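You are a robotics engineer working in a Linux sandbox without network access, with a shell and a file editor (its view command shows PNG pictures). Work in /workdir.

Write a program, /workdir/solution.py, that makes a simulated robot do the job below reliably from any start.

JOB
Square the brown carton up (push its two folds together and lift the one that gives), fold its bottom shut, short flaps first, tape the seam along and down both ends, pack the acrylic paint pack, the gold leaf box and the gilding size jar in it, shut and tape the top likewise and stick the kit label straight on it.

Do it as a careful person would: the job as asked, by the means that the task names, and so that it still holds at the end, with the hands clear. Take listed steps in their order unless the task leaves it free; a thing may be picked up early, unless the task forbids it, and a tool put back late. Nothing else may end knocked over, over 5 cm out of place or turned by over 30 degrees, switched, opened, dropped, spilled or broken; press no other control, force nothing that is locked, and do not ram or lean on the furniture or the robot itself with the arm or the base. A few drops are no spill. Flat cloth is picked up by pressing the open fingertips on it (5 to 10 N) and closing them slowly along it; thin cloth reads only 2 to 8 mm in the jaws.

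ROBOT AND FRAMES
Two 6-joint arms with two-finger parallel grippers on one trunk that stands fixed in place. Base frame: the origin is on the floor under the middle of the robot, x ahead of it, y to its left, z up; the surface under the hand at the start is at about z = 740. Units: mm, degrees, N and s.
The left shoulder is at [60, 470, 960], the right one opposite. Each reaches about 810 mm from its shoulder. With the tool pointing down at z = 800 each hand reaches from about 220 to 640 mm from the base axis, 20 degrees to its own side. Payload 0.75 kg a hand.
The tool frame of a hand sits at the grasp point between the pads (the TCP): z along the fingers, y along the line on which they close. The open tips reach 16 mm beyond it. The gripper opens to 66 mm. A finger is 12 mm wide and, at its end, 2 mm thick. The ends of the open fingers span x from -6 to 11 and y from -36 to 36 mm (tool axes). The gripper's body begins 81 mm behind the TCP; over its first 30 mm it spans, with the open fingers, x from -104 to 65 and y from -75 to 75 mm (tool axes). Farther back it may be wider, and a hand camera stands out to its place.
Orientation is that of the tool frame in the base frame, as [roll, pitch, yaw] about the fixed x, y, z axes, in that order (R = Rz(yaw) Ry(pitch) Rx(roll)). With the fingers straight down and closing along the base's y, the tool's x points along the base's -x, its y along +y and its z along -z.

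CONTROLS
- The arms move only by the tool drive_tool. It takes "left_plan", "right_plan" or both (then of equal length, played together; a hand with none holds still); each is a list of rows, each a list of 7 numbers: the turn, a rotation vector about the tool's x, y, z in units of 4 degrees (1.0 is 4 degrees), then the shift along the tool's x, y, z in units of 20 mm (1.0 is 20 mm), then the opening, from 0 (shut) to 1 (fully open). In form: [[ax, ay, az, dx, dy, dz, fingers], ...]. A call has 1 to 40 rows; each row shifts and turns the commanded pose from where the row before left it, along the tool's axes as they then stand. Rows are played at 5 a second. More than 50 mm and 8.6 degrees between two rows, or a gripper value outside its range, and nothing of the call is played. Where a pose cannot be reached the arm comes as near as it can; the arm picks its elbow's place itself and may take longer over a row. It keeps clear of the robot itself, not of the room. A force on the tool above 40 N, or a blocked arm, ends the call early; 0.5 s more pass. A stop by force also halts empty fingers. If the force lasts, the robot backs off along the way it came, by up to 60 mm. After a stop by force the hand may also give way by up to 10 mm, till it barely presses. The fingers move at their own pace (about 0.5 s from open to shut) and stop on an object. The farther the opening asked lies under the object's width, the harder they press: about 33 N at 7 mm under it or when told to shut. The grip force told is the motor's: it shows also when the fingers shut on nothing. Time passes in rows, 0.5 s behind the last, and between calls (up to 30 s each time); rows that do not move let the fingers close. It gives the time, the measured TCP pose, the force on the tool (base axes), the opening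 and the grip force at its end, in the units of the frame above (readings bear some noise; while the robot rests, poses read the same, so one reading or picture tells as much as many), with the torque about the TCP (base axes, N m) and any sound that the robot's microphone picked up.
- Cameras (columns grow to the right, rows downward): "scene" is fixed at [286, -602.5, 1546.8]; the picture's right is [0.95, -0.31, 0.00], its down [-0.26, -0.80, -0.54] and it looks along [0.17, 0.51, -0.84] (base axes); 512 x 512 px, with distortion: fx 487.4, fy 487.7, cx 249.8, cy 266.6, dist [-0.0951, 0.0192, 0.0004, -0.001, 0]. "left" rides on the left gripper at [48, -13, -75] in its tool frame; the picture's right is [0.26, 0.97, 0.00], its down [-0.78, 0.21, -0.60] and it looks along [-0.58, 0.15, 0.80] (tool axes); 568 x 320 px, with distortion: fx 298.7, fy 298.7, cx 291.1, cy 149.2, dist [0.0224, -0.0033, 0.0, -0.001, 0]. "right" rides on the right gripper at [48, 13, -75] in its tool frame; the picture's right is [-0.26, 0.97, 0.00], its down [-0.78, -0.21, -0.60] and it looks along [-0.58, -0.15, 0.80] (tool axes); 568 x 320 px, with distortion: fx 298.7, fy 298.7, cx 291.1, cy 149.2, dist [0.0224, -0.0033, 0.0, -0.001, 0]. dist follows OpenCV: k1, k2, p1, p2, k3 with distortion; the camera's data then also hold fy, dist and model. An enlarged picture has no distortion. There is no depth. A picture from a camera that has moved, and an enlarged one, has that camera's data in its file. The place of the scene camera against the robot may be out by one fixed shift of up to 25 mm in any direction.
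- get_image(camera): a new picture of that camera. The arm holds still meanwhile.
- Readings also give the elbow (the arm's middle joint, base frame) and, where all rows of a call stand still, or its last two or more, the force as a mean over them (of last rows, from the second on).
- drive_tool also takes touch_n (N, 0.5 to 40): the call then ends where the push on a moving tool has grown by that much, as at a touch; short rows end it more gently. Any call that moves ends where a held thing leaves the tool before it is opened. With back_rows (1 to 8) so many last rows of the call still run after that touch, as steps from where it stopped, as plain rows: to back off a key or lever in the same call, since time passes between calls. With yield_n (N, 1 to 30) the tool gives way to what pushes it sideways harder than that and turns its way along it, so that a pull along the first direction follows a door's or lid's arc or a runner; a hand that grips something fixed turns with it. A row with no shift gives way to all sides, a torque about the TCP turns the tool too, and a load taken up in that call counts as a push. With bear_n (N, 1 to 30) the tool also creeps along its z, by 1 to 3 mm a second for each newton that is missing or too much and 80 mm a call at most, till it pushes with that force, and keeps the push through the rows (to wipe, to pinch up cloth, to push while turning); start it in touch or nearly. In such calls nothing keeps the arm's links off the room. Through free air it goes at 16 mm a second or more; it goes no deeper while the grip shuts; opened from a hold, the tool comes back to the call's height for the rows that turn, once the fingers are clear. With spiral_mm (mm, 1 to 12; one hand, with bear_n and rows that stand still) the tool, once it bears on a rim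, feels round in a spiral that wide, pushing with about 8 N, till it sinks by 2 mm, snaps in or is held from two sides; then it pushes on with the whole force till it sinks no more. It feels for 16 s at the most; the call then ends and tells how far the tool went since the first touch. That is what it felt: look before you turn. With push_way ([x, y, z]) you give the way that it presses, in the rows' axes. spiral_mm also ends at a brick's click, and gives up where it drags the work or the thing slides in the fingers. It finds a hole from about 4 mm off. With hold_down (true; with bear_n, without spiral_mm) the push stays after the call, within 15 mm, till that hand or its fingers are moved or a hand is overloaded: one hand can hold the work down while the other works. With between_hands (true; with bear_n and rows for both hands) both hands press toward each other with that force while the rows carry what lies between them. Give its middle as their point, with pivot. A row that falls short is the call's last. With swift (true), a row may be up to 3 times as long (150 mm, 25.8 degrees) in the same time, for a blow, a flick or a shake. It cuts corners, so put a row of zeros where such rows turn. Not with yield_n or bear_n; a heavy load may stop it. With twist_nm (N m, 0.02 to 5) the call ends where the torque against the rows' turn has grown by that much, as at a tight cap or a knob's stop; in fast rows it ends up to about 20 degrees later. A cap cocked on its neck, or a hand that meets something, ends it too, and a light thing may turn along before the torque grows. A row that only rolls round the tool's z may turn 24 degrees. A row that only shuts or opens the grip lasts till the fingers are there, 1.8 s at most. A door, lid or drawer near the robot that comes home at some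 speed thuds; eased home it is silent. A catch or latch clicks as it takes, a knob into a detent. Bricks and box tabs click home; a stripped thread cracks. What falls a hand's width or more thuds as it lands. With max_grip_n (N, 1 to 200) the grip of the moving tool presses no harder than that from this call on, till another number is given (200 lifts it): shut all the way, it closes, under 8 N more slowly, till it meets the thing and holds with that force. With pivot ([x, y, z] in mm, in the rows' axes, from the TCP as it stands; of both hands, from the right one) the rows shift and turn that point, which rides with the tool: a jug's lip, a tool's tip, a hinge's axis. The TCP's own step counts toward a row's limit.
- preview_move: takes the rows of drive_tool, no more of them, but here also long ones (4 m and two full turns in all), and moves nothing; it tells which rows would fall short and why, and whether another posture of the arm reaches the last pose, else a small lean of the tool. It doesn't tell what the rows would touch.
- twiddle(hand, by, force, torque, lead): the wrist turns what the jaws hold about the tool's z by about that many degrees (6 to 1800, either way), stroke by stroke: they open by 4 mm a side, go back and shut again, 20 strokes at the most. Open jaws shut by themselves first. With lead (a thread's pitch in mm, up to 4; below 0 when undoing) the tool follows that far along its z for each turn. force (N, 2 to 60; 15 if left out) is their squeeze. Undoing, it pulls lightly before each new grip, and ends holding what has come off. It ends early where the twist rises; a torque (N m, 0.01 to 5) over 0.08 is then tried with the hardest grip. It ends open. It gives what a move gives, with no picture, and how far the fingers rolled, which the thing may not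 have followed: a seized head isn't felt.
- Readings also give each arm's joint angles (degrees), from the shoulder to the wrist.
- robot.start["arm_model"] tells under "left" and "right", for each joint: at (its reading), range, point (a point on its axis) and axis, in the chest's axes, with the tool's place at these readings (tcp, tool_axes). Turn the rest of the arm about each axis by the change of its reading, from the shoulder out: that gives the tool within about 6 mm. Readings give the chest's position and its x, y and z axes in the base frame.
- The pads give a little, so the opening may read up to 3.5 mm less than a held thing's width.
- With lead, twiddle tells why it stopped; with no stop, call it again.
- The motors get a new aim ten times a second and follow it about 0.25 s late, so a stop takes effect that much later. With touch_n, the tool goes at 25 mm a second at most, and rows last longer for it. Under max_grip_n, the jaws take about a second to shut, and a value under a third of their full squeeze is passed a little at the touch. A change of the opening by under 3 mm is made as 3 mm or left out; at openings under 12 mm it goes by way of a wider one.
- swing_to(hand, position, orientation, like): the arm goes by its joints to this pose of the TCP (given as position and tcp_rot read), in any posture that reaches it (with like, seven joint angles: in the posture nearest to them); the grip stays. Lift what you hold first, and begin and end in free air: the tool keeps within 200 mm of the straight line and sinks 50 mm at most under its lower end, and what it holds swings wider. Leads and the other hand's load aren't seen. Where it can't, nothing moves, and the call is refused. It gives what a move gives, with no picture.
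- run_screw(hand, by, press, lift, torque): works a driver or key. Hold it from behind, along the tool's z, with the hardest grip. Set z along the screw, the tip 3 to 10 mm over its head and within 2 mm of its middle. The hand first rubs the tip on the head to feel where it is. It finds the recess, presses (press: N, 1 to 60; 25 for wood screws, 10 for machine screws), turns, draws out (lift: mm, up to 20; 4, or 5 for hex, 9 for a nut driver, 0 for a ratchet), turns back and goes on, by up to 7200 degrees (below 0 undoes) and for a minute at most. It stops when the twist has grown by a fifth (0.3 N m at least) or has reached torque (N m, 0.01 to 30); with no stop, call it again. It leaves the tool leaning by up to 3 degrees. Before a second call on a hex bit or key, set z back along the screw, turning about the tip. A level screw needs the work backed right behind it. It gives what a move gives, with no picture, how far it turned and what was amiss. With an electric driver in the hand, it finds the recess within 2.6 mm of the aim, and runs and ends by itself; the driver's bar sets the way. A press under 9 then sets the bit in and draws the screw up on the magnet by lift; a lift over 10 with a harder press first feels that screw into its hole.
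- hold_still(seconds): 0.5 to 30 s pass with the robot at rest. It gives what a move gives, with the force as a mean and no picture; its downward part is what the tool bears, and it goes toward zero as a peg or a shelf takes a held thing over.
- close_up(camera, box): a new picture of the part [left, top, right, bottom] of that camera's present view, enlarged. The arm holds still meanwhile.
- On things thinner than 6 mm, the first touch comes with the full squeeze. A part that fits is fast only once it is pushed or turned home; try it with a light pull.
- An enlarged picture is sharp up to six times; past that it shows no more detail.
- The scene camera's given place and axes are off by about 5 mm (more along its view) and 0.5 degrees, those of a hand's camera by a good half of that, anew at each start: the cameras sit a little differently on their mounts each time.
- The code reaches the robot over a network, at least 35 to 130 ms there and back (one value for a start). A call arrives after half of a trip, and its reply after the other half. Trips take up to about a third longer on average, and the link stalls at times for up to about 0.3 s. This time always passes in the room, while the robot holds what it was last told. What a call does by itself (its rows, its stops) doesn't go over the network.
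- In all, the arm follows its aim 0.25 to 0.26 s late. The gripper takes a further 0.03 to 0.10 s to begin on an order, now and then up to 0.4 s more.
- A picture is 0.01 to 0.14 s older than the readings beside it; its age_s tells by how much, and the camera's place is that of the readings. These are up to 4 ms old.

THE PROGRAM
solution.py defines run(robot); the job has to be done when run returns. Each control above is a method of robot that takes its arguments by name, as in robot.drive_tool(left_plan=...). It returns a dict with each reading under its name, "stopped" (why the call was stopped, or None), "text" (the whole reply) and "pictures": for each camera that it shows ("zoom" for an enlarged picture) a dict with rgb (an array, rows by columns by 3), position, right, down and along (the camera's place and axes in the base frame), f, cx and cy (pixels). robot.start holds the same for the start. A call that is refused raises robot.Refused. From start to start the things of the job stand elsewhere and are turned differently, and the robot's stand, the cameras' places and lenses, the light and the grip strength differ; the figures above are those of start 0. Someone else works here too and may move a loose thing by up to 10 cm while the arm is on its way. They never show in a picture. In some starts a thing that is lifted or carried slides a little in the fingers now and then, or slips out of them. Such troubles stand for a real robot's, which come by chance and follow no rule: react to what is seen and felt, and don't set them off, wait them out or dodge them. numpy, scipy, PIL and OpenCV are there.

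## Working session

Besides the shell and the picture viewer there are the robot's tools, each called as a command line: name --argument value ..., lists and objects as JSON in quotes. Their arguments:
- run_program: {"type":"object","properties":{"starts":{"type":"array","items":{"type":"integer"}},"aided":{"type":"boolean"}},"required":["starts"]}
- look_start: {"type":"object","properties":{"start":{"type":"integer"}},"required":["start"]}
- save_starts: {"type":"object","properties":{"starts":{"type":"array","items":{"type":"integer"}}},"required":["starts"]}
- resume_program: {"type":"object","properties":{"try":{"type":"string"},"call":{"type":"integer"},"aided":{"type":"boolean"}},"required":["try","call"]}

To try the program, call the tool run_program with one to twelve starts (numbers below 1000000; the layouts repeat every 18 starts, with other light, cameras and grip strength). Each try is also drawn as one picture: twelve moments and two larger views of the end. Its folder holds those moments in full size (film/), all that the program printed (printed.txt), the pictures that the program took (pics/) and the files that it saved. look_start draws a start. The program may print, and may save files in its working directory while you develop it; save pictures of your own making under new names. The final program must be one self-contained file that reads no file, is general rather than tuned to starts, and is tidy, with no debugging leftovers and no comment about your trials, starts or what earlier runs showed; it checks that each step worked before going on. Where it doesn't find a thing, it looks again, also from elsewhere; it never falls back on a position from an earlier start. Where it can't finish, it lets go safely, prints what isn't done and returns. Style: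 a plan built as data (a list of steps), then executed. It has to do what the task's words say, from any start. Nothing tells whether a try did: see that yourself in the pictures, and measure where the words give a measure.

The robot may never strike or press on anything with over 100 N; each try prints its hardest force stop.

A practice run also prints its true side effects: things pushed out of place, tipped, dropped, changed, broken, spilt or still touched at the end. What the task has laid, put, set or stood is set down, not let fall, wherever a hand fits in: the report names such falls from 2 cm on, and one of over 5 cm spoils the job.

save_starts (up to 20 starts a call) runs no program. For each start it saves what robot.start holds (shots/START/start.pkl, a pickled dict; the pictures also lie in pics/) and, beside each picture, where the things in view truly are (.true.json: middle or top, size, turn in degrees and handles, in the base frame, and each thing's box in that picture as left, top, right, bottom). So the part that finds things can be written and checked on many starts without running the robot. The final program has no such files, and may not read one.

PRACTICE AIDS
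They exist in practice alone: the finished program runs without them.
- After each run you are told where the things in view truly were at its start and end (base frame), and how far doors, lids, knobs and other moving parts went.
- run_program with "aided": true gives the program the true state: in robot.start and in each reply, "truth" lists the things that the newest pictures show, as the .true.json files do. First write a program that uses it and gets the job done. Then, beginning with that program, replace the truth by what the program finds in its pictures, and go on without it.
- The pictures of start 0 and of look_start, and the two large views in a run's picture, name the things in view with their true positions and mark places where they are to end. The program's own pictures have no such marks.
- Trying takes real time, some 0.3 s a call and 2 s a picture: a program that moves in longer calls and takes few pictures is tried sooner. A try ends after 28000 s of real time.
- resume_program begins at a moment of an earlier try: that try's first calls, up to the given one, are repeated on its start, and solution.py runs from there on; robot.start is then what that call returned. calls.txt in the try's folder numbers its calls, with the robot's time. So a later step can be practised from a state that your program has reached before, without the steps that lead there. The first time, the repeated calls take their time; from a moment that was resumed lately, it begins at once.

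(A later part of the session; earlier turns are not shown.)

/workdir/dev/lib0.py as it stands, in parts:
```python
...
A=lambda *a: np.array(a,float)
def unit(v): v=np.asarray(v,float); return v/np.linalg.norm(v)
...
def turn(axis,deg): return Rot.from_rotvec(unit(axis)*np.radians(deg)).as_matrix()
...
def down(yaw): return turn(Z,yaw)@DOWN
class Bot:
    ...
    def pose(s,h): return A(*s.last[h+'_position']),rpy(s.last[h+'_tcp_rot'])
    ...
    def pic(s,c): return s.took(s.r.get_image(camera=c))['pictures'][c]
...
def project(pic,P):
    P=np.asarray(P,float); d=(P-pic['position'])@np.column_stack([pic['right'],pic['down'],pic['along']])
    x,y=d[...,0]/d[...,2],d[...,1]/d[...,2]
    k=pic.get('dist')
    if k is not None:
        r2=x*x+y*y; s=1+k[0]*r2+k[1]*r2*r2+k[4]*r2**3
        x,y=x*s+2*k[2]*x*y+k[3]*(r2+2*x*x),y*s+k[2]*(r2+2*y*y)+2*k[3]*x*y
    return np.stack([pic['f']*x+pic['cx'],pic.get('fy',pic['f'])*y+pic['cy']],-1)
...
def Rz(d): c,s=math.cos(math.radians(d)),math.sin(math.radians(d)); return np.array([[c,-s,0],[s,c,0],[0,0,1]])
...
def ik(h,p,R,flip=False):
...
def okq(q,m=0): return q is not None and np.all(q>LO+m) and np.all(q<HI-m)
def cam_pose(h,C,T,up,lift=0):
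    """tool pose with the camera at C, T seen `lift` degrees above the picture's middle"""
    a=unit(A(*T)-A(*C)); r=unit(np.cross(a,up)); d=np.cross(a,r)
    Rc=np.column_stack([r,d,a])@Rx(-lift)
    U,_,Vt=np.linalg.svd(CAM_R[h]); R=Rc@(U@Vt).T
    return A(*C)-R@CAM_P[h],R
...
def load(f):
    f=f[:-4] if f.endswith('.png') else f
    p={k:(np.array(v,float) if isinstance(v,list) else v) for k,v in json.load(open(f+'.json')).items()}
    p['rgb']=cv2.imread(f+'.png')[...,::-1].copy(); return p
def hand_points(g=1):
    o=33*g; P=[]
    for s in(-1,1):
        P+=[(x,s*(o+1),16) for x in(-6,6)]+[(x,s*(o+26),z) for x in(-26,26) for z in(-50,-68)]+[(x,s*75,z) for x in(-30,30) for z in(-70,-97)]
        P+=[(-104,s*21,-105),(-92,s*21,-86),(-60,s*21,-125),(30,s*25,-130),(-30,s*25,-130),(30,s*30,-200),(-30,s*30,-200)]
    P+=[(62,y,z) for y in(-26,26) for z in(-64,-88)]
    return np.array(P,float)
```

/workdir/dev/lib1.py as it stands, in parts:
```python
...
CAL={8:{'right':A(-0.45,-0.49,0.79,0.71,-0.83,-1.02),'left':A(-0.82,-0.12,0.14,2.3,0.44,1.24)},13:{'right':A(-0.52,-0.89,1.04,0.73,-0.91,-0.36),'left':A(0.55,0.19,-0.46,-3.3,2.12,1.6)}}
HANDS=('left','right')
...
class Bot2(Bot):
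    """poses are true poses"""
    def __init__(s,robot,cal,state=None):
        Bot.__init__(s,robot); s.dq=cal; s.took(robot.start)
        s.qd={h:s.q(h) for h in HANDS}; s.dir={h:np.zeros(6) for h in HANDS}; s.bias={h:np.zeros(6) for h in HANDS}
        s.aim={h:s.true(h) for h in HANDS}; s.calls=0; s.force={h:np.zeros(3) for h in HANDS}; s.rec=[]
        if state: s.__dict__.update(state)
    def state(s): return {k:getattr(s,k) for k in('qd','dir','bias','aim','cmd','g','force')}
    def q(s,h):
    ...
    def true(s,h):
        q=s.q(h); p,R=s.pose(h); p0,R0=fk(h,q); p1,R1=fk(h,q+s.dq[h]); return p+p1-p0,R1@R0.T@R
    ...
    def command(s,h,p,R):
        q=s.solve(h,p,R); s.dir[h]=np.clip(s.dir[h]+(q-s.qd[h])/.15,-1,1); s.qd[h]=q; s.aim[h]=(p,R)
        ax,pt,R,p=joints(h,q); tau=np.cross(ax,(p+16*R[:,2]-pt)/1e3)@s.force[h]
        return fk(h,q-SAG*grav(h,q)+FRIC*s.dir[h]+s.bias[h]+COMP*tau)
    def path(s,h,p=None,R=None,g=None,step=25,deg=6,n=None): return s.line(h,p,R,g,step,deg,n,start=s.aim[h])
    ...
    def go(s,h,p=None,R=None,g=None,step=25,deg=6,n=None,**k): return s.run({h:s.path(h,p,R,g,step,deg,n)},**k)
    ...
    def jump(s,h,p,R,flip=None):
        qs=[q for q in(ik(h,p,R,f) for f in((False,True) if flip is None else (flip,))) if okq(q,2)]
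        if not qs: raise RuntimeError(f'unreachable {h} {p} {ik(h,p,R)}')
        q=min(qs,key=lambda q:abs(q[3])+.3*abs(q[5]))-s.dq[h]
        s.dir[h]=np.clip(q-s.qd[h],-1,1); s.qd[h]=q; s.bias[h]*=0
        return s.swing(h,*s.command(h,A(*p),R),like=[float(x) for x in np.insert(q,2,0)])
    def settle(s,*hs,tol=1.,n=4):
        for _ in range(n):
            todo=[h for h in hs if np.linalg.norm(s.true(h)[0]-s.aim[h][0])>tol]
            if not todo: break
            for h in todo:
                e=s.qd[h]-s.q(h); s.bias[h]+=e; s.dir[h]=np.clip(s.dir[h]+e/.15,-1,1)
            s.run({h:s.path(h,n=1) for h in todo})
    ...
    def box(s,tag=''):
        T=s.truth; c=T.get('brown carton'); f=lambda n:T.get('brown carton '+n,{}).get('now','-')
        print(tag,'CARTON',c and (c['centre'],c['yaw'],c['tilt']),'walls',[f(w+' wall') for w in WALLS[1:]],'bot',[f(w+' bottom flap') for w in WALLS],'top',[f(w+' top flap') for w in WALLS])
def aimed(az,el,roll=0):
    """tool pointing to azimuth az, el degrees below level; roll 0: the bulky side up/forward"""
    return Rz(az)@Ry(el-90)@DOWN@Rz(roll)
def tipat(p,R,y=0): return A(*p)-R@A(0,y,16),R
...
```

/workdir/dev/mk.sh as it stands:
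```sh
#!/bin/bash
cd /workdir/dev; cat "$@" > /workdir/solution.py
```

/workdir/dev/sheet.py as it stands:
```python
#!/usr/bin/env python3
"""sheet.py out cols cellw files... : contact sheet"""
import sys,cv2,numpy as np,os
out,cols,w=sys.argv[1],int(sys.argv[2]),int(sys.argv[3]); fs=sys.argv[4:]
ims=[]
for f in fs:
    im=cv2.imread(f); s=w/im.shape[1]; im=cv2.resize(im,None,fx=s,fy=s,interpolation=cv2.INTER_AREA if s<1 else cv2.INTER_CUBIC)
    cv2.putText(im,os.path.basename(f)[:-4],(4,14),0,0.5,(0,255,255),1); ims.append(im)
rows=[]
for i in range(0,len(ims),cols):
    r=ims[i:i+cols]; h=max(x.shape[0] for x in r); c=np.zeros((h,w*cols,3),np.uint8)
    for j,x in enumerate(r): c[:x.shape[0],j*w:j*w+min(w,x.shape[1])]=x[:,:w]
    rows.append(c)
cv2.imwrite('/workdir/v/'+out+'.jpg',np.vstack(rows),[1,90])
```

run_program --starts '[13]' --aided true

```text
start 13: the program ran to its end; ended at 19 s after 16 calls; force stops 0; side effects: none; picture: runs/020_start13/film.png
truly, at the start (base frame, mm): brown carton middle [410.0, -125.0, 742.0], turned -90.0 degrees; acrylic paint pack middle [320.0, 199.0, 754.0], turned 149.0 degrees; brown carton inside top [365.0, -125.0, 818.0], turned -90.0 degrees; gold leaf box middle [301.0, 39.0, 756.0], turned 50.0 degrees; gilding size jar middle [423.0, 211.0, 760.0], turned 166.0 degrees; kit label middle [505.0, 90.0, 815.0], turned -90.0 degrees; brown carton left bottom flap middle [325.0, -95.0, 748.0], turned to 0.0 degrees (shut 90.0, open 0.0); brown carton front bottom flap middle [321.0, -125.0, 742.0], turned to 0.0 degrees (shut 90.0, open 0.0); brown carton left wall middle [410.0, -95.0, 748.0], turned to 2.0 degrees (shut 90.0, open 0.0); brown carton back bottom flap middle [321.0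, -275.0, 751.0], turned to 0.0 degrees (shut 90.0, open 0.0); brown carton back wall middle [410.0, -275.0, 751.0], turned to 178.0 degrees (shut 90.0, open 0.0); brown carton right bottom flap middle [325.0, -305.0, 744.0], turned to -0.0 degrees (shut 90.0, open 0.0); brown carton left top flap middle [495.0, -95.0, 748.0], turned to 0.0 degrees (shut 90.0, open 0.0); label feeder middle [531.0, 90.0, 777.0], turned -90.0 degrees; brown carton front top flap middle [499.0, -125.0, 742.0], turned to 0.0 degrees (shut 90.0, open 0.0); brown carton right wall middle [410.0, -305.0, 744.0], turned to 2.0 degrees (shut 90.0, open 0.0)
truly, at the end (base frame, mm): brown carton middle [410.0, -125.0, 742.0], turned -90.0 degrees; acrylic paint pack middle [320.0, 199.0, 754.0], turned 149.0 degrees; brown carton inside top [365.0, -125.0, 818.0], turned -90.0 degrees; gilding size jar middle [423.0, 211.0, 760.0], turned 166.0 degrees; kit label middle [505.0, 90.0, 815.0], turned -90.0 degrees; red tape gun middle [424.0, -516.0, 769.0], turned 10.0 degrees; brown carton right top flap middle [495.0, -305.0, 744.0], turned to -0.0 degrees (shut 90.0, open 0.0); brown carton right wall middle [410.0, -305.0, 744.0], turned to 2.0 degrees (shut 90.0, open 0.0); brown carton back top flap middle [499.0, -275.0, 751.0], turned to 0.0 degrees (shut 90.0, open 0.0); brown carton back wall middle [410.0, -275.0, 751.0], turned to 178.0 degrees (shut 90.0, open 0.0); brown carton right bottom flap middle [325.0, -305.0, 744.0], turned to -0.0 degrees (shut 90.0, open 0.0); brown carton back bottom flap middle [321.0, -275.0, 751.0], turned to 0.0 degrees (shut 90.0, open 0.0)
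truly, parts that move: brown carton left bottom flap turns from 90 (shut) to 0 (open) degrees: 0 at the start, 0 to 0 on the way, 0 at the end; brown carton front bottom flap turns from 90 (shut) to 0 (open) degrees: 0 at the start, 0 to 0 on the way, 0 at the end; brown carton left wall turns from 90 (shut) to 0 (open) degrees: 2 at the start, 2 to 2 on the way, 2 at the end; brown carton back bottom flap turns from 90 (shut) to 0 (open) degrees: 0 at the start, 0 to 0 on the way, 0 at the end; brown carton back wall turns from 90 (shut) to 0 (open) degrees: 178 at the start, 178 to 178 on the way, 178 at the end; brown carton right bottom flap turns from 90 (shut) to 0 (open) degrees: -0 at the start, -0 to -0 on the way, -0 at the end; brown carton left top flap turns from 90 (shut) to 0 (open) degrees: 0 at the start, 0 to 0 on the way, 0 at the end; brown carton front top flap turns from 90 (shut) to 0 (open) degrees: 0 at the start, 0 to 0 on the way, 0 at the end
none [ 399.4 -693.   800. ]
none [ 329.  -380.4  810. ]
none [ 586.8 -690.4  800. ]
none [ 537.8 -384.2  810. ]
none [ 646.2 -537.8  860. ]
```

```bash
cd /workdir; cat > dev/grid.py <<'E'
exec(open('/workdir/dev/lib0.py').read())
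def ortho(pic,o,ax,ay,xr,yr,s=4,step=10):
    xs=np.arange(xr[0],xr[1],1/s); ys=np.arange(yr[1],yr[0],-1/s)
    P=o+xs[None,:,None]*ax+ys[:,None,None]*ay; uv=project(pic,P).astype(np.float32)
    im=cv2.remap(pic['rgb'],uv[...,0],uv[...,1],cv2.INTER_CUBIC)[...,::-1].copy()
    for x in range(int(np.ceil(xr[0]/step))*step,int(xr[1]),step):
        for y in range(int(np.ceil(yr[0]/step))*step,int(yr[1]),step):
            c=(int((x-xr[0])*s),int((yr[1]-y)*s)); cv2.circle(im,c,1,(0,255,0),-1)
        if x%(2*step)==0: cv2.putText(im,str(x),(int((x-xr[0])*s)-10,12),0,.4,(0,255,255),1)
    for y in range(int(np.ceil(yr[0]/step))*step,int(yr[1]),step):
        if y%(2*step)==0: cv2.putText(im,str(y),(0,int((yr[1]-y)*s)+4),0,.4,(0,255,255),1)
    return im
E
cat > /tmp/t.py <<'E'
exec(open('/workdir/dev/grid.py').read())
V=pickle.load(open('runs/020_start13/views.pkl','rb')); Rg=Rz(10)
o=lambda z:A(424,-516,z)
cv2.imwrite('/tmp/a1.png',ortho(V[1],o(795),Rg@X,Rg@Y,(70,170),(-80,10),7))
cv2.imwrite('/tmp/a2.png',ortho(V[3],o(744),Rg@X,Rg@Y,(-100,0),(-45,45),7))
cv2.imwrite('/tmp/a3.png',ortho(V[4],o(793),Rg@X,Rg@Y,(-170,180),(-80,80),4))
a=np.vstack([np.hstack([cv2.imread('/tmp/a1.png'),cv2.imread('/tmp/a2.png')]),cv2.imread('/tmp/a3.png')]); cv2.imwrite('v/a.jpg',a)
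E
python /tmp/t.py
```

```text
(no output)
```

View /workdir/v/a.jpg

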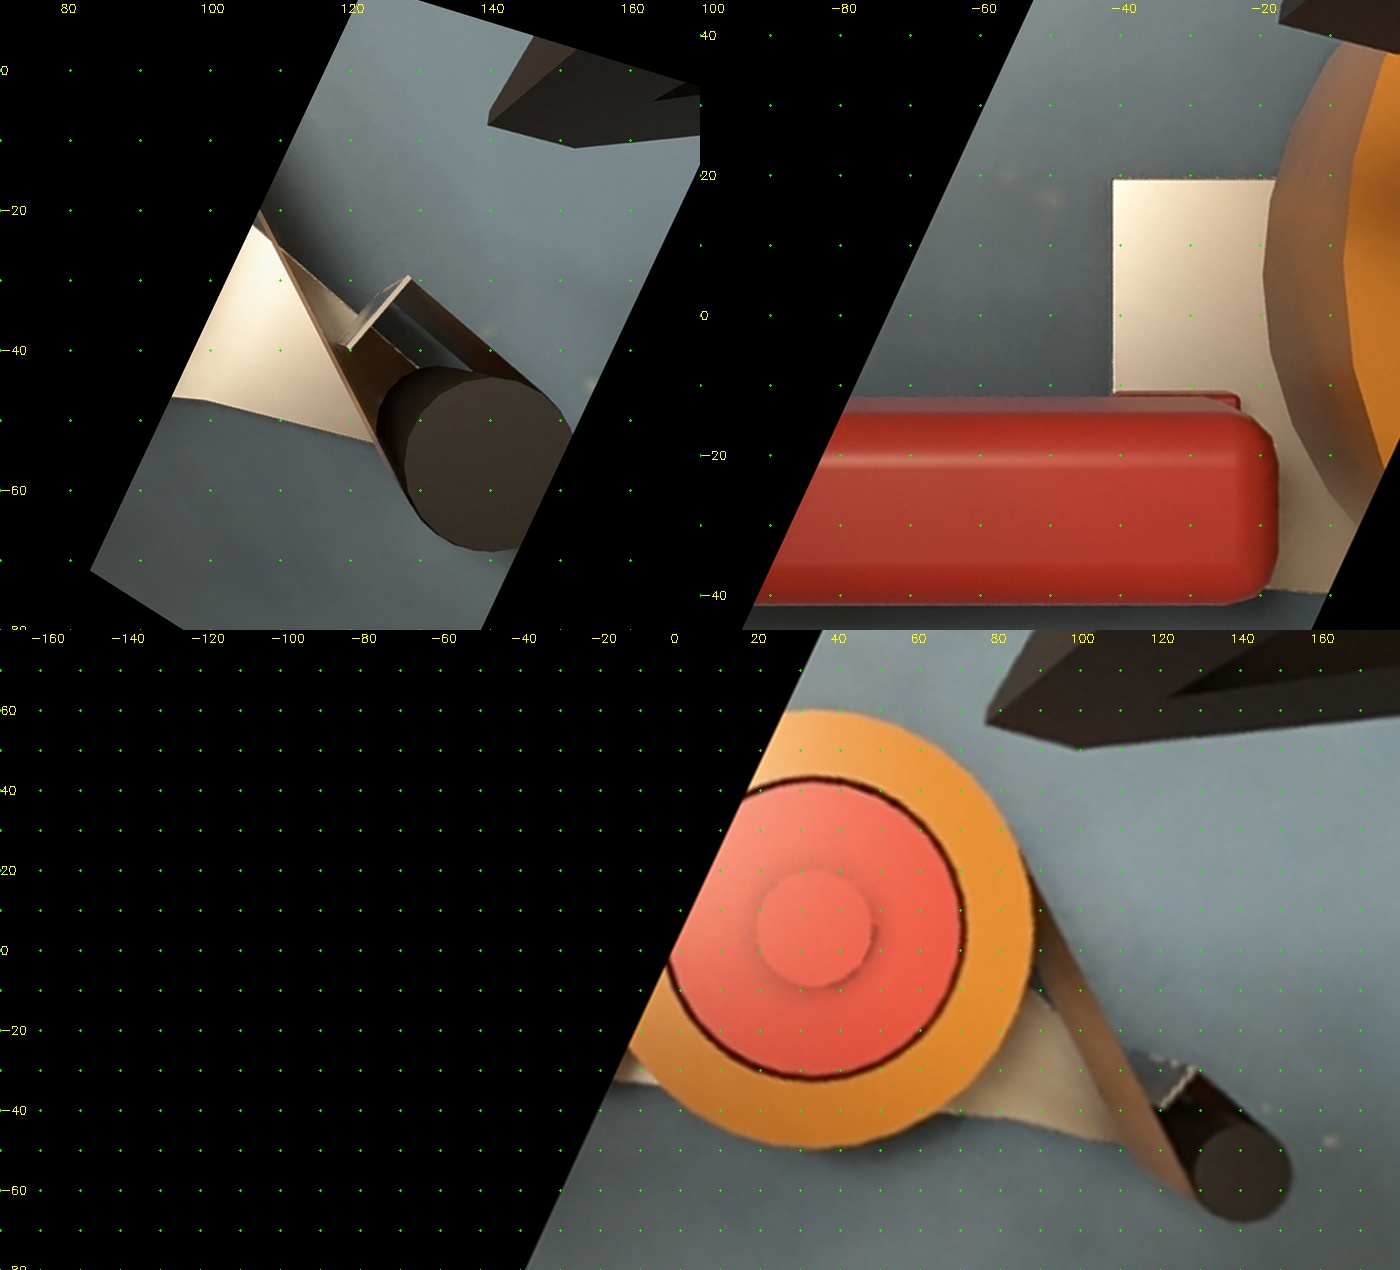

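```bash
cd /workdir; python - <<'E'
s=open('dev/lib1.py').read()
s=s.replace("tau=np.cross(ax,(p+16*R[:,2]-pt)/1e3)@s.force[h]","tau=np.cross(ax,(p+R@s.point[h]-pt)/1e3)@s.force[h]+np.cross(ax,(p+R@s.com[h]-pt)/1e3)@Z*s.weight[h]")
s=s.replace("s.rec=[]\n","s.rec=[]; s.point={h:A(0,0,16) for h in HANDS}; s.com={h:A(0,0,0) for h in HANDS}; s.weight={h:0 for h in HANDS}\n")
s=s.replace("'cmd','g','force')","'cmd','g','force','point','com','weight')")
s+='''
def looker(b,h,C,T,g=1,jump=True,lifts=(0,12,20),low=755):
    best=None; C,T=A(*C),A(*T)
    for roll in range(0,360,15):
        for lift in lifts:
            a=unit(T-C); p,R=cam_pose(h,C,T,turn(a,roll)@(Z if abs(a[2])<.9 else X),lift)
            for f in(False,True):
                q=ik(h,p,R,f)
                if okq(q,5) and (hand_points(1)@R.T+p)[:,2].min()>low:
                    c=abs(q[3])*.5+abs(q[5])*.3-lift*3
                    if best is None or c<best[0]: best=(c,p,R,f)
    _,p,R,f=best; b.jump(h,p,R,f)
    if b.g[h]!=g: b.go(h,g=g,n=2)
def fixed(b,h,pic):
    tp,tR=b.true(h); rp,rR=b.pose(h); Q=tR@rR.T
    return dict(pic,position=tp+Q@(pic['position']-rp),right=Q@pic['right'],down=Q@pic['down'],along=Q@pic['along'])
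'''
open('dev/lib1.py','w').write(s)
E
cat > dev/gun0.py <<'E'
ROLLER=A(141,-50,1); BLADE=A(129.5,-23.5,1)
def gun_grip(u=-32,el=65,w=-22.5): return tipat(A(u,-18,w),aimed(0,el))
def gun_axes(az,ang):
    """travel toward azimuth az; ang: angle of u from the travel direction, counted upward (-90: hanging)"""
    s=Rz(az)@X; u=s*math.cos(math.radians(ang))+Z*math.sin(math.radians(ang)); w=np.cross(Z,s); return np.column_stack([u,np.cross(w,u),w])
def gun_at(roller,Rg,grip): return A(*roller)+Rg@(grip[0]-ROLLER),Rg@grip[1]
def gunsay(b,tag,grip):
    g=b.truth.get('red tape gun'); p,R=b.true('right'); Rg=R@grip[1].T; c=p-Rg@grip[0]
    print(tag,'roller',c+Rg@ROLLER,'w',b.last['right_gripper_width'],'F',b.last['right_force'],'T',b.last['right_wrist_torque'],'slip',g and (Rg.T@(g['centre']-c),Rg.T@(g['handles'][0]-c)-A(-94,-18,0)), b.last.get('sound') or '')
E
cat > dev/e7.py <<'E'
def run(robot):
    b=Bot2(robot,CAL[13]); grip=gun_grip()
    G=A(424,-516,769); Rg=Rz(10); p,R=G+Rg@grip[0],Rg@grip[1]
    b.jump('left',A(150,850,1020),down(70))
    b.jump('right',p-100*R[:,2],R); b.pic('right')
    b.go('right',p-10*R[:,2],R,.55); b.settle('right'); b.go('right',p,R); b.settle('right',n=1)
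    b.go('right',g=0,n=3); gunsay(b,'shut',grip)
    b.weight['right']=4; b.com['right']=grip[1].T@(A(5,-10,0)-grip[0]); b.point['right']=grip[1].T@(ROLLER-grip[0])
    b.go('right',p+A(0,0,40),step=10); b.go('right',p+A(0,0,220),step=20); gunsay(b,'up',grip)
    az=135; s=Rz(az)@X
    b.go('right',*gun_at((480,-330,820),gun_axes(az,-70),grip)); gunsay(b,'hang',grip)
    looker(b,'left',(400,-100,860),(450,-290,780)); b.pic('left'); b.pic('scene'); gunsay(b,'hang',grip)
    pickle.dump(b.state(),open('state.pkl','wb'))
    P=A(480,-330,752.2+12.5)
    b.go('right',*gun_at(P+5*Z,gun_axes(az,-70),grip),step=10); b.settle('right'); gunsay(b,'near',grip)
    b.force['right']=A(0,0,-8); b.go('right',*gun_at(P,gun_axes(az,-70),grip),n=3); gunsay(b,'press',grip); b.pic('left'); b.box()
    for d in(20,50,80,110):
        b.go('right',*gun_at(P+d*s,gun_axes(az,-70),grip),step=5); gunsay(b,d,grip); b.box(); b.pic('left')
    for a in(-50,-40,-30,-20):
        b.go('right',*gun_at(P+d*s+max(0,a+40)*.5*Z,gun_axes(az,a),grip),deg=3); gunsay(b,a,grip); b.box(); b.pic('left')
    print(b.last['text'])
    b.force['right']*=0
    b.go('right',*gun_at(P+(d+20)*s+30*Z,gun_axes(az,a),grip),step=5); gunsay(b,'lift',grip); b.box(); b.pic('left'); b.pic('scene')
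    print(b.truth.keys())
E
dev/mk.sh lib0.py vis0.py lib1.py gun0.py e7.py; python dev/dry.py 13 2>&1| grep -E '!!|rror|calls'
```

```text
calls 43
```

run_program --starts '[13]' --aided true

```text
start 13: the program ran to its end; ended at 52 s after 42 calls; force stops 0; side effects: kit gun is still touched; picture: runs/021_start13/film.png
truly, at the start (base frame, mm): brown carton middle [410.0, -125.0, 742.0], turned -90.0 degrees; acrylic paint pack middle [320.0, 199.0, 754.0], turned 149.0 degrees; brown carton inside top [365.0, -125.0, 818.0], turned -90.0 degrees; gold leaf box middle [301.0, 39.0, 756.0], turned 50.0 degrees; gilding size jar middle [423.0, 211.0, 760.0], turned 166.0 degrees; kit label middle [505.0, 90.0, 815.0], turned -90.0 degrees; brown carton left bottom flap middle [325.0, -95.0, 748.0], turned to 0.0 degrees (shut 90.0, open 0.0); brown carton front bottom flap middle [321.0, -125.0, 742.0], turned to 0.0 degrees (shut 90.0, open 0.0); brown carton left wall middle [410.0, -95.0, 748.0], turned to 2.0 degrees (shut 90.0, open 0.0); brown carton back bottom flap middle [321.0, -275.0, 751.0], turned to 0.0 degrees (shut 90.0, open 0.0); brown carton back wall middle [410.0, -275.0, 751.0], turned to 178.0 degrees (shut 90.0, open 0.0); brown carton right bottom flap middle [325.0, -305.0, 744.0], turned to -0.0 degrees (shut 90.0, open 0.0); brown carton left top flap middle [495.0, -95.0, 748.0], turned to 0.0 degrees (shut 90.0, open 0.0); label feeder middle [531.0, 90.0, 777.0], turned -90.0 degrees; brown carton front top flap middle [499.0, -125.0, 742.0], turned to 0.0 degrees (shut 90.0, open 0.0); brown carton right wall middle [410.0, -305.0, 744.0], turned to 2.0 degrees (shut 90.0, open 0.0)
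truly, at the end (base frame, mm): acrylic paint pack middle [320.0, 199.0, 754.0], turned 149.0 degrees; brown carton inside top [365.0, -128.0, 822.0], turned -90.0 degrees; gold leaf box middle [301.0, 39.0, 756.0], turned 50.0 degrees; gilding size jar middle [423.0, 211.0, 760.0], turned 166.0 degrees; kit label middle [505.0, 90.0, 815.0], turned -90.0 degrees; red tape gun middle [502.0, -352.0, 820.0], turned 137.0 degrees; brown carton back wall middle [410.0, -275.0, 749.0], turned to 178.0 degrees (shut 90.0, open 0.0); brown carton right top flap middle [495.0, -305.0, 742.0], turned to -0.0 degrees (shut 90.0, open 0.0); brown carton left wall middle [410.0, -95.0, 753.0], turned to 2.0 degrees (shut 90.0, open 0.0); brown carton back top flap middle [499.0, -275.0, 749.0], turned to 0.4 degrees (shut 90.0, open 0.0); brown carton back bottom flap middle [321.0, -275.0, 749.0], turned to 0.0 degrees (shut 90.0, open 0.0); brown carton front top flap middle [499.0, -125.0, 745.0], turned to 0.0 degrees (shut 90.0, open 0.0); brown carton left top flap middle [495.0, -95.0, 753.0], turned to 0.0 degrees (shut 90.0, open 0.0); brown carton right bottom flap middle [325.0, -305.0, 742.0], turned to 0.0 degrees (shut 90.0, open 0.0); leaflet middle [759.0, -230.0, 873.0], turned -90.0 degrees; label feeder middle [531.0, 90.0, 777.0], turned -90.0 degrees
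truly, parts that move: brown carton left bottom flap turns from 90 (shut) to 0 (open) degrees: 0 at the start, 0 to 0 on the way, 0 at the end; brown carton front bottom flap turns from 90 (shut) to 0 (open) degrees: 0 at the start, 0 to 0 on the way, 0 at the end; brown carton left wall turns from 90 (shut) to 0 (open) degrees: 2 at the start, 2 to 2 on the way, 2 at the end; brown carton back bottom flap turns from 90 (shut) to 0 (open) degrees: 0 at the start, 0 to 0 on the way, 0 at the end; brown carton back wall turns from 90 (shut) to 0 (open) degrees: 178 at the start, 178 to 178 on the way, 178 at the end; brown carton right bottom flap turns from 90 (shut) to 0 (open) degrees: -0 at the start, -0 to -0 on the way, 0 at the end; brown carton left top flap turns from 90 (shut) to 0 (open) degrees: 0 at the start, 0 to 0 on the way, 0 at the end; brown carton front top flap turns from 90 (shut) to 0 (open) degrees: 0 at the start, 0 to 0 on the way, 0 at the end
9] slip (array([ 3.3, -1.1, -1.8]), array([ 3.5,  2.5, -0.7])) 
 CARTON ([410.0, -125.0, 742.0], -90.0, 0) walls [2.0, 178.0, 2.0] bot [0.0, 0.0, 0.0, 0.0] top [-0.0, -0.0, 0.4, 0.0]
-40 roller [ 418.  -253.6  774.2] w 22.0 F [-5.4, -0.7, 15.6] T [0.26, 0.42, 0.08] slip (array([ 2.9, -2.5,  0.9]), array([ 3.2,  3.6, -3.6])) 
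 CARTON ([410.0, -125.0, 742.0], -90.0, 0) walls [2.0, 178.0, 2.0] bot [0.0, 0.0, 0.0, 0.0] top [-0.0, -0.0, 0.4, 0.0]
-30 roller [ 431.3 -259.9  787.5] w 22.9 F [-1.5, -1.2, 20.9] T [0.71, 0.47, -0.14] slip (array([ 4. , -5.5,  1.6]), array([ 3.7,  7.1, -5. ])) 
 CARTON ([410.0, -125.0, 742.0], -90.0, 0) walls [2.0, 178.0, 2.0] bot [0.0, 0.0, 0.0, 0.0] top [0.0, -0.0, 0.5, 0.0]
-20 roller [ 442.5 -264.9  802.1] w 23.5 F [-1.0, -2.9, 31.2] T [0.51, 0.54, 0.03] slip (array([ 4.5, -7.5,  4.1]), array([ 2.8, 10.2, -5.4])) 
 CARTON ([410.0, -125.0, 742.0], -90.0, 0) walls [2.0, 178.0, 2.0] bot [0.0, 0.0, 0.0, 0.0] top [0.0, -0.0, 0.5, 0.0]
time: 49.9
left_position: [405.8, -192.5, 853.2]
left_tcp_rot: [123.4, 21.1, 41.5]
left_force: [-2.3, 6.0, 1.6]
left_wrist_torque: [-0.02, -0.02, 0.0]
left_gripper_width: 66.0
left_grip_force: 0.1
left_joint angles: [62.6, 61.3, 0.0, 47.3, -2.9, 12.2, -62.0]
left_elbow: [194.0, 210.8, 1051.9]
right_position: [560.7, -389.8, 846.5]
right_tcp_rot: [-94.4, -24.8, -22.7]
right_force: [-1.0, -2.9, 31.2]
right_wrist_torque: [0.51, 0.54, 0.03]
right_gripper_width: 23.5
right_grip_force: 33.1
right_joint angles: [-13.6, 49.1, 0.0, 97.7, 97.1, 80.7, 98.0]
right_elbow: [318.1, -531.8, 1111.0]
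right joints allow a turn about the tool's z of: [70.0, -270.0]
chest position: [-0.3, 0.2, 959.9]
chest axes: [[1.0, 0.0, 0.0003], [0.0, 1.0, -0.0002], [-0.0003, 0.0002, 1.0]]
lift roller [ 406.7 -244.9  812.2] w 23.5 F [8.1, -3.4, 0.6] T [0.4, 0.05, -0.08] slip (array([ 4. , -7.1,  3.2]), array([ 2.9, 10.7, -4.9])) 
 CARTON ([410.0, -125.0, 742.0], -90.0, 0) walls [2.0, 178.0, 2.0] bot [0.0, 0.0, 0.0, 0.0] top [0.0, -0.0, 0.4, 0.0]
dict_keys(['brown carton', 'acrylic paint pack', 'brown carton inside', 'gold leaf box', 'gilding size jar', 'kit label', 'brown carton left bottom flap', 'brown carton front bottom flap', 'brown carton left wall', 'brown carton back bottom flap', 'brown carton back wall', 'brown carton right bottom flap', 'brown carton left top flap', 'label feeder', 'brown carton front top flap', 'brown carton right wall', 'brown carton back top flap', 'red tape gun', 'brown carton right top flap', 'leaflet'])
```

```bash
cd /workdir; R=$(ls -d runs/* | tail -1); grep -v CARTON $R/printed.txt | head -16; python dev/sheet.py a 3 568 $(ls $R/pics/*_left.png | tail -n +2)
```

```text
shut roller [ 573.7 -542.2  772.6] w 21.8 F [0.8, -1.9, 8.2] T [0.23, -0.06, 0.14] slip (array([ 2.9,  0.4, -1.6]), array([ 3.4,  0. , -1. ])) 
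up roller [ 570.5 -540.2  983.8] w 21.8 F [1.1, -1.0, -10.5] T [-0.13, 0.13, 0.05] slip (array([ 3.9, -1.3, -0.8]), array([ 4.5, -0.5,  1.4])) 
hang roller [ 474.1 -331.4  813.9] w 21.8 F [2.4, -0.9, -1.3] T [-0.05, -0.01, 0.2] slip (array([ 3.5,  0.1, -2.7]), array([ 3.5,  1.1, -0.7])) 
hang roller [ 473.7 -330.6  813.1] w 21.8 F [2.0, -0.8, -1.8] T [-0.03, -0.03, 0.19] slip (array([ 3.3, -0.4, -3.6]), array([ 3.9,  1.8, -0.3])) 
near roller [ 479.9 -329.4  770.3] w 21.8 F [1.5, 0.2, -7.4] T [-0.11, 0.04, -0.07] slip (array([ 4. ,  0. , -2.7]), array([ 3.9,  1.8, -0.1])) 
press roller [ 486.1 -335.2  763.7] w 21.8 F [-0.3, -0.1, 3.5] T [0.24, 0.23, 0.15] slip (array([ 3.6, -0.7, -2.7]), array([4.1, 0.8, 0.4])) 
20 roller [ 471.2 -323.1  763.6] w 21.8 F [9.9, -4.0, -3.8] T [0.27, 0.31, 0.11] slip (array([ 3.8, -0.7, -2.3]), array([ 4. ,  1.5, -0.4])) 
50 roller [ 451.2 -302.1  764.1] w 21.8 F [8.9, -2.0, -3.4] T [0.29, 0.32, 0.14] slip (array([ 3.5, -0.5, -2.5]), array([ 3.8,  1.3, -0.1])) 
80 roller [ 431.5 -280.8  764.6] w 21.8 F [6.9, -2.4, -2.5] T [0.34, 0.33, 0.13] slip (array([ 3.5, -0.9, -1.7]), array([ 3.5,  1.9, -0.1])) 
110 roller [ 410.3 -259.7  765.4] w 21.8 F [7.4, -1.8, -2.2] T [0.39, 0.23, 0.08] slip (array([ 3.4, -1.5, -2.3]), array([ 3.5,  1.3, -0.6])) 
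-50 roller [ 408.8 -256.4  761.9] w 21.8 F [-6.3, 2.1, 4.9] T [0.37, 0.28, -0.09] slip (array([ 3.3, -1.1, -1.8]), array([ 3.5,  2.5, -0.7])) 
-40 roller [ 418.  -253.6  774.2] w 22.0 F [-5.4, -0.7, 15.6] T [0.26, 0.42, 0.08] slip (array([ 2.9, -2.5,  0.9]), array([ 3.2,  3.6, -3.6])) 
-30 roller [ 431.3 -259.9  787.5] w 22.9 F [-1.5, -1.2, 20.9] T [0.71, 0.47, -0.14] slip (array([ 4. , -5.5,  1.6]), array([ 3.7,  7.1, -5. ])) 
-20 roller [ 442.5 -264.9  802.1] w 23.5 F [-1.0, -2.9, 31.2] T [0.51, 0.54, 0.03] slip (array([ 4.5, -7.5,  4.1]), array([ 2.8, 10.2, -5.4])) 
time: 49.9
left_position: [405.8, -192.5, 853.2]
```

View /workdir/v/a.jpg

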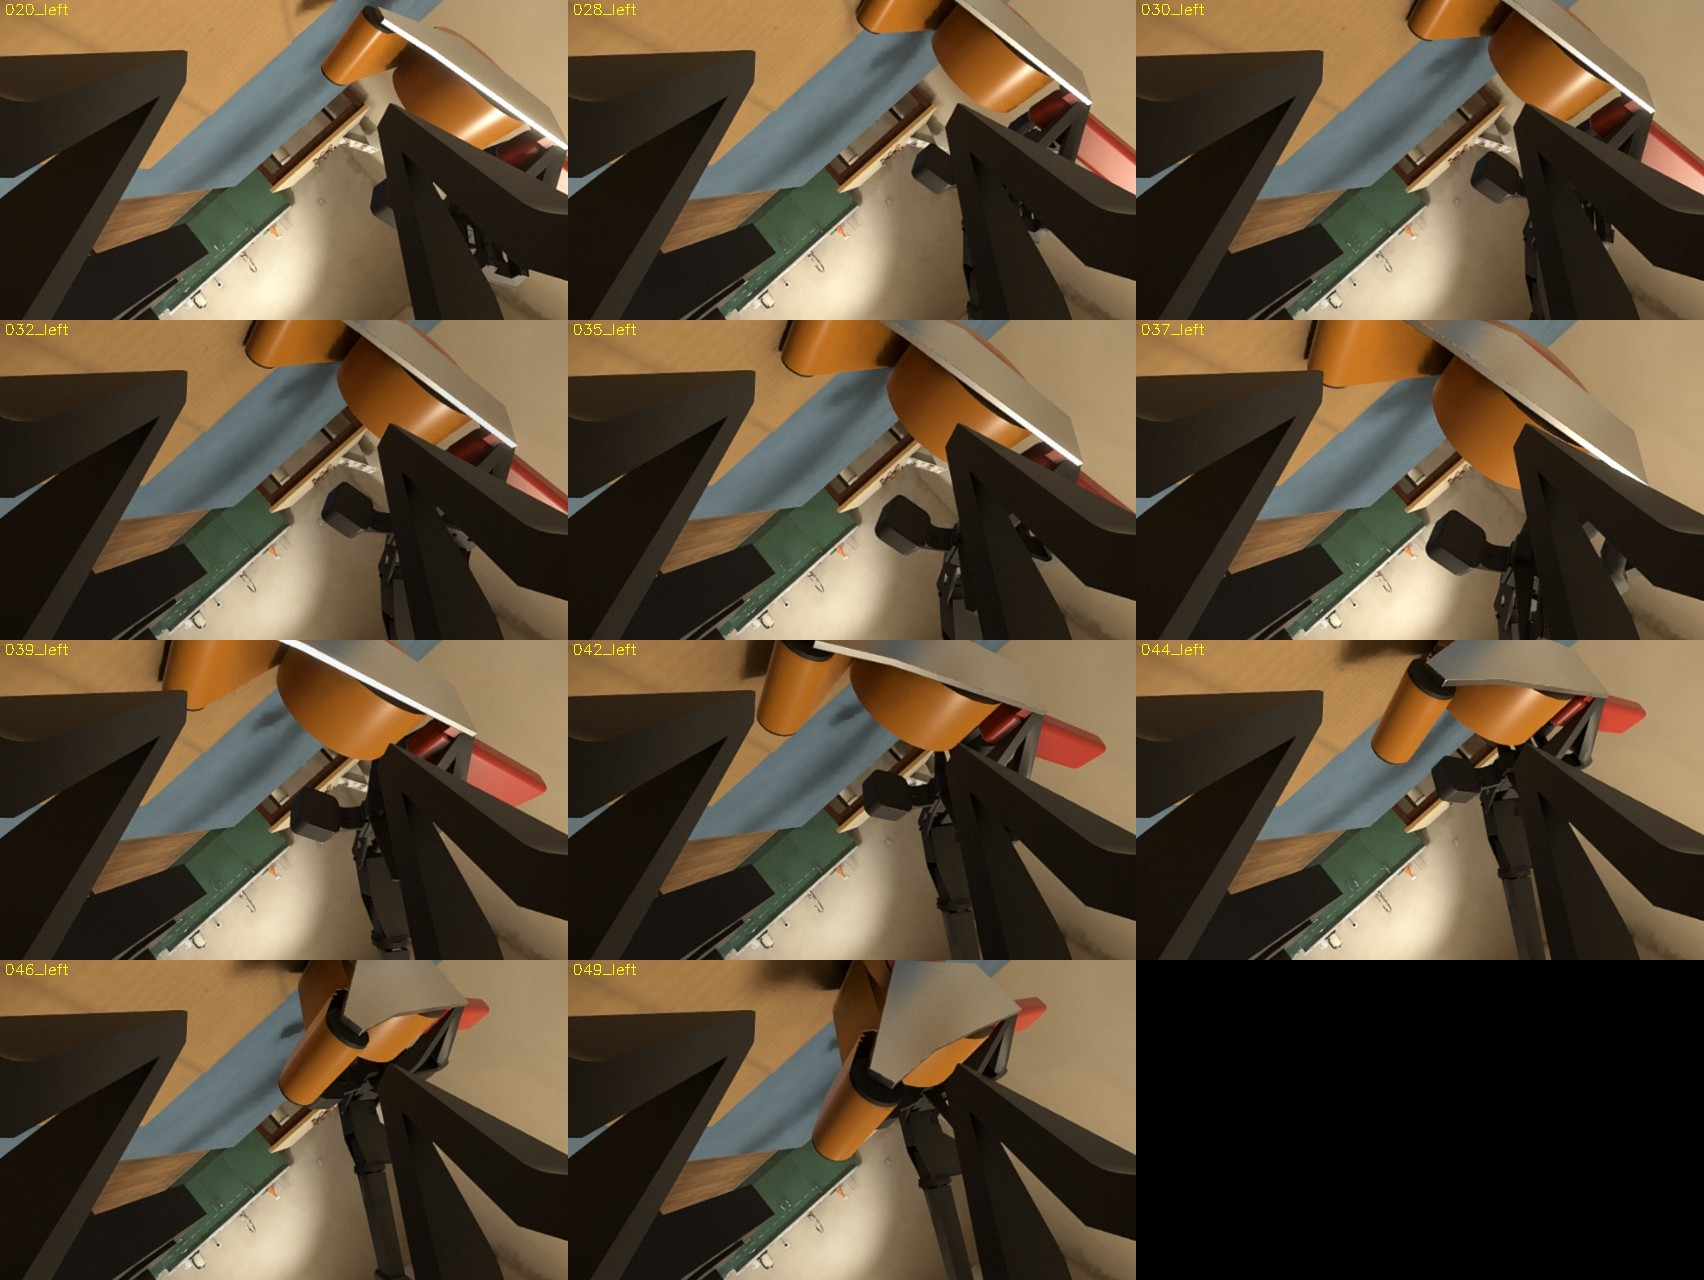

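```bash
cd /workdir; R=runs/021_start13; ls $R/pics/*scene.png; python - <<'E'
import cv2,glob
f=sorted(glob.glob('/workdir/runs/021_start13/pics/*scene.png'))[-1]
im=cv2.imread(f)[200:460,160:420]; cv2.imwrite('/workdir/v/a.jpg',cv2.resize(im,None,fx=3,fy=3,interpolation=cv2.INTER_CUBIC))
E
```

```text
runs/021_start13/pics/000_scene.png
runs/021_start13/pics/021_scene.png
runs/021_start13/pics/050_scene.png
```

View /workdir/v/a.jpg

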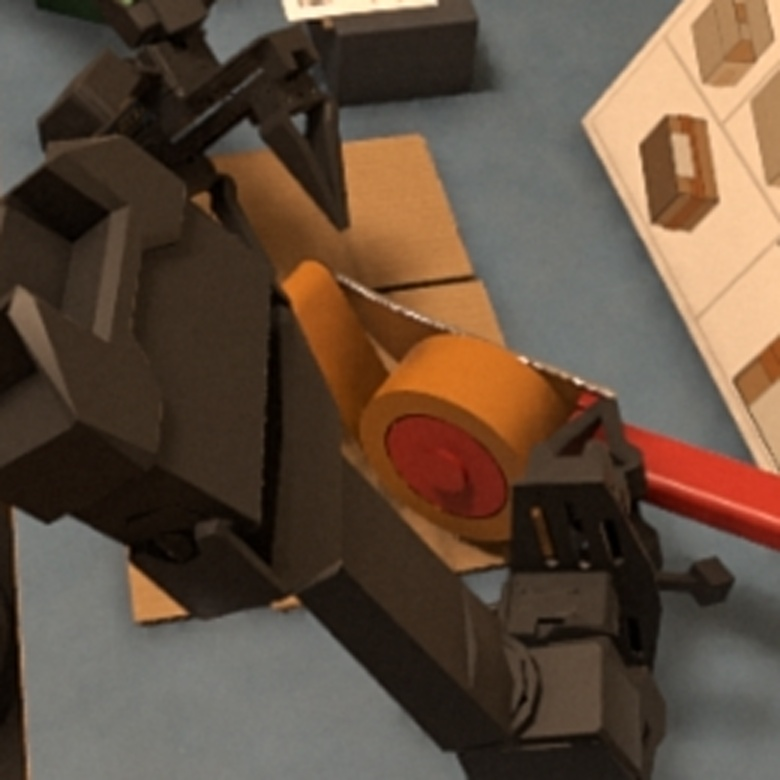

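```bash
cd /workdir; cat >> dev/lib1.py <<'E'
def resumed(robot,cal,grip=None):
    b=Bot2(robot,cal)
    for h in HANDS: b.g[h]=0 if b.last[h+'_grip_force']>5 or b.last[h+'_gripper_width']<3 else b.g[h]
    b.run({h:b.path(h,n=1) for h in HANDS},touch_n=.5) if 0 else None
    return b
E
cat > dev/e8.py <<'E'
def run(robot):
    b=resumed(robot,CAL[13]); grip=gun_grip()
    b.weight['right']=4; b.com['right']=grip[1].T@(A(5,-10,0)-grip[0]); b.point['right']=grip[1].T@(ROLLER-grip[0])
    p,R=b.true('right')
    b.go('right',p+A(0,0,60),step=10); gunsay(b,'up',grip); b.box(); b.pic('left')
    b.go('right',p+A(-60,-200,150),step=10); gunsay(b,'up',grip); b.box(); b.pic('scene')
    looker(b,'left',(400,-200,920),(450,-290,750)); b.pic('left')
E
dev/mk.sh lib0.py vis0.py lib1.py gun0.py e8.py
```

```text
(no output)
```

resume_program --try "runs/021_start13" --call 42 --aided true

```text
start 13: the program crashed; ended at 60 s after 4 calls; force stops 0; side effects: kit gun is still touched; picture: runs/022_start13/film.png
truly, at the start (base frame, mm): brown carton middle [410.0, -125.0, 742.0], turned -90.0 degrees; acrylic paint pack middle [320.0, 199.0, 754.0], turned 149.0 degrees; brown carton inside top [365.0, -125.0, 818.0], turned -90.0 degrees; gold leaf box middle [301.0, 39.0, 756.0], turned 50.0 degrees; gilding size jar middle [423.0, 211.0, 760.0], turned 166.0 degrees; kit label middle [505.0, 90.0, 815.0], turned -90.0 degrees; brown carton left bottom flap middle [325.0, -95.0, 748.0], turned to 0.0 degrees (shut 90.0, open 0.0); brown carton front bottom flap middle [321.0, -125.0, 742.0], turned to 0.0 degrees (shut 90.0, open 0.0); brown carton left wall middle [410.0, -95.0, 748.0], turned to 2.0 degrees (shut 90.0, open 0.0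); brown carton back bottom flap middle [321.0, -275.0, 751.0], turned to 0.0 degrees (shut 90.0, open 0.0); brown carton back wall middle [410.0, -275.0, 751.0], turned to 178.0 degrees (shut 90.0, open 0.0); brown carton right bottom flap middle [325.0, -305.0, 744.0], turned to -0.0 degrees (shut 90.0, open 0.0); brown carton left top flap middle [495.0, -95.0, 748.0], turned to 0.0 degrees (shut 90.0, open 0.0); label feeder middle [531.0, 90.0, 777.0], turned -90.0 degrees; brown carton front top flap middle [499.0, -125.0, 742.0], turned to 0.0 degrees (shut 90.0, open 0.0); brown carton right wall middle [410.0, -305.0, 744.0], turned to 2.0 degrees (shut 90.0, open 0.0)
truly, at the end (base frame, mm): acrylic paint pack middle [320.0, 199.0, 754.0], turned 149.0 degrees; brown carton inside top [365.0, -125.0, 818.0], turned -90.0 degrees; gold leaf box middle [301.0, 39.0, 756.0], turned 50.0 degrees; gilding size jar middle [423.0, 211.0, 760.0], turned 166.0 degrees; kit label middle [505.0, 90.0, 815.0], turned -90.0 degrees; red tape gun middle [446.0, -544.0, 967.0], turned 138.0 degrees; brown carton back wall middle [410.0, -275.0, 751.0], turned to 178.0 degrees (shut 90.0, open 0.0); brown carton left wall middle [410.0, -95.0, 748.0], turned to 2.0 degrees (shut 90.0, open 0.0); brown carton back bottom flap middle [321.0, -275.0, 751.0], turned to 0.0 degrees (shut 90.0, open 0.0); brown carton front bottom flap middle [321.0, -125.0, 742.0], turned to -0.0 degrees (shut 90.0, open 0.0); brown carton back top flap middle [499.0, -275.0, 751.0], turned to 0.4 degrees (shut 90.0, open 0.0); brown carton front top flap middle [499.0, -125.0, 742.0], turned to 0.0 degrees (shut 90.0, open 0.0); brown carton left bottom flap middle [325.0, -95.0, 748.0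], turned to 0.0 degrees (shut 90.0, open 0.0); brown carton right bottom flap middle [325.0, -305.0, 744.0], turned to 0.0 degrees (shut 90.0, open 0.0); brown carton left top flap middle [495.0, -95.0, 748.0], turned to 0.0 degrees (shut 90.0, open 0.0); brown carton right top flap middle [495.0, -305.0, 744.0], turned to -0.0 degrees (shut 90.0, open 0.0)
truly, parts that move: brown carton left bottom flap turns from 90 (shut) to 0 (open) degrees: 0 at the start, 0 to 0 on the way, 0 at the end; brown carton front bottom flap turns from 90 (shut) to 0 (open) degrees: 0 at the start, 0 to 0 on the way, -0 at the end; brown carton left wall turns from 90 (shut) to 0 (open) degrees: 2 at the start, 2 to 2 on the way, 2 at the end; brown carton back bottom flap turns from 90 (shut) to 0 (open) degrees: 0 at the start, 0 to 0 on the way, 0 at the end; brown carton back wall turns from 90 (shut) to 0 (open) degrees: 178 at the start, 178 to 178 on the way, 178 at the end; brown carton right bottom flap turns from 90 (shut) to 0 (open) degrees: -0 at the start, -0 to -0 on the way, 0 at the end; brown carton left top flap turns from 90 (shut) to 0 (open) degrees: 0 at the start, 0 to 0 on the way, 0 at the end; brown carton front top flap turns from 90 (shut) to 0 (open) degrees: 0 at the start, 0 to 0 on the way, 0 at the end
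up roller [ 395.  -238.6  868.7] w 21.8 F [7.3, -2.2, -11.1] T [0.06, -0.35, 0.05] slip (array([2.4, 0.3, 1.7]), array([ 3. ,  2.3, -4.2])) 
 CARTON ([410.0, -125.0, 742.0], -90.0, 0) walls ['-', 178.0, 2.0] bot [-0.0, 0.0, 0.0, 0.0] top [0.0, -0.0, 0.4, 0.0]
up roller [ 341.1 -437.5  963.1] w 21.8 F [-2.9, 4.3, -5.3] T [-0.24, -0.33, -0.22] slip (array([0.4, 0.8, 2. ]), array([ 0.9,  3. , -3.5])) 
 CARTON ([410.0, -125.0, 742.0], -90.0, 0) walls ['-', 178.0, 2.0] bot [-0.0, 0.0, 0.0, 0.0] top [0.0, -0.0, 0.4, 0.0]
Traceback (most recent call last):
  File "solution.py", line 327, in run
    looker(b,'left',(400,-200,920),(450,-290,750)); b.pic('left')
    ~~~~~~^^^^^^^^^^^^^^^^^^^^^^^^^^^^^^^^^^^^^^^^
  File "solution.py", line 302, in looker
    _,p,R,f=best; b.jump(h,p,R,f)
    ^^^^^^^
TypeError: cannot unpack non-iterable NoneType object
```

```bash
cd /workdir; R=$(ls -d runs/* | tail -1); ls $R/pics/*.png | tail -4; python dev/sheet.py a 2 700 $(ls $R/pics/*.png | tail -3)
```

```text
runs/022_start13/pics/051_scene.png
runs/022_start13/pics/053_left.png
runs/022_start13/pics/056_scene.png
```

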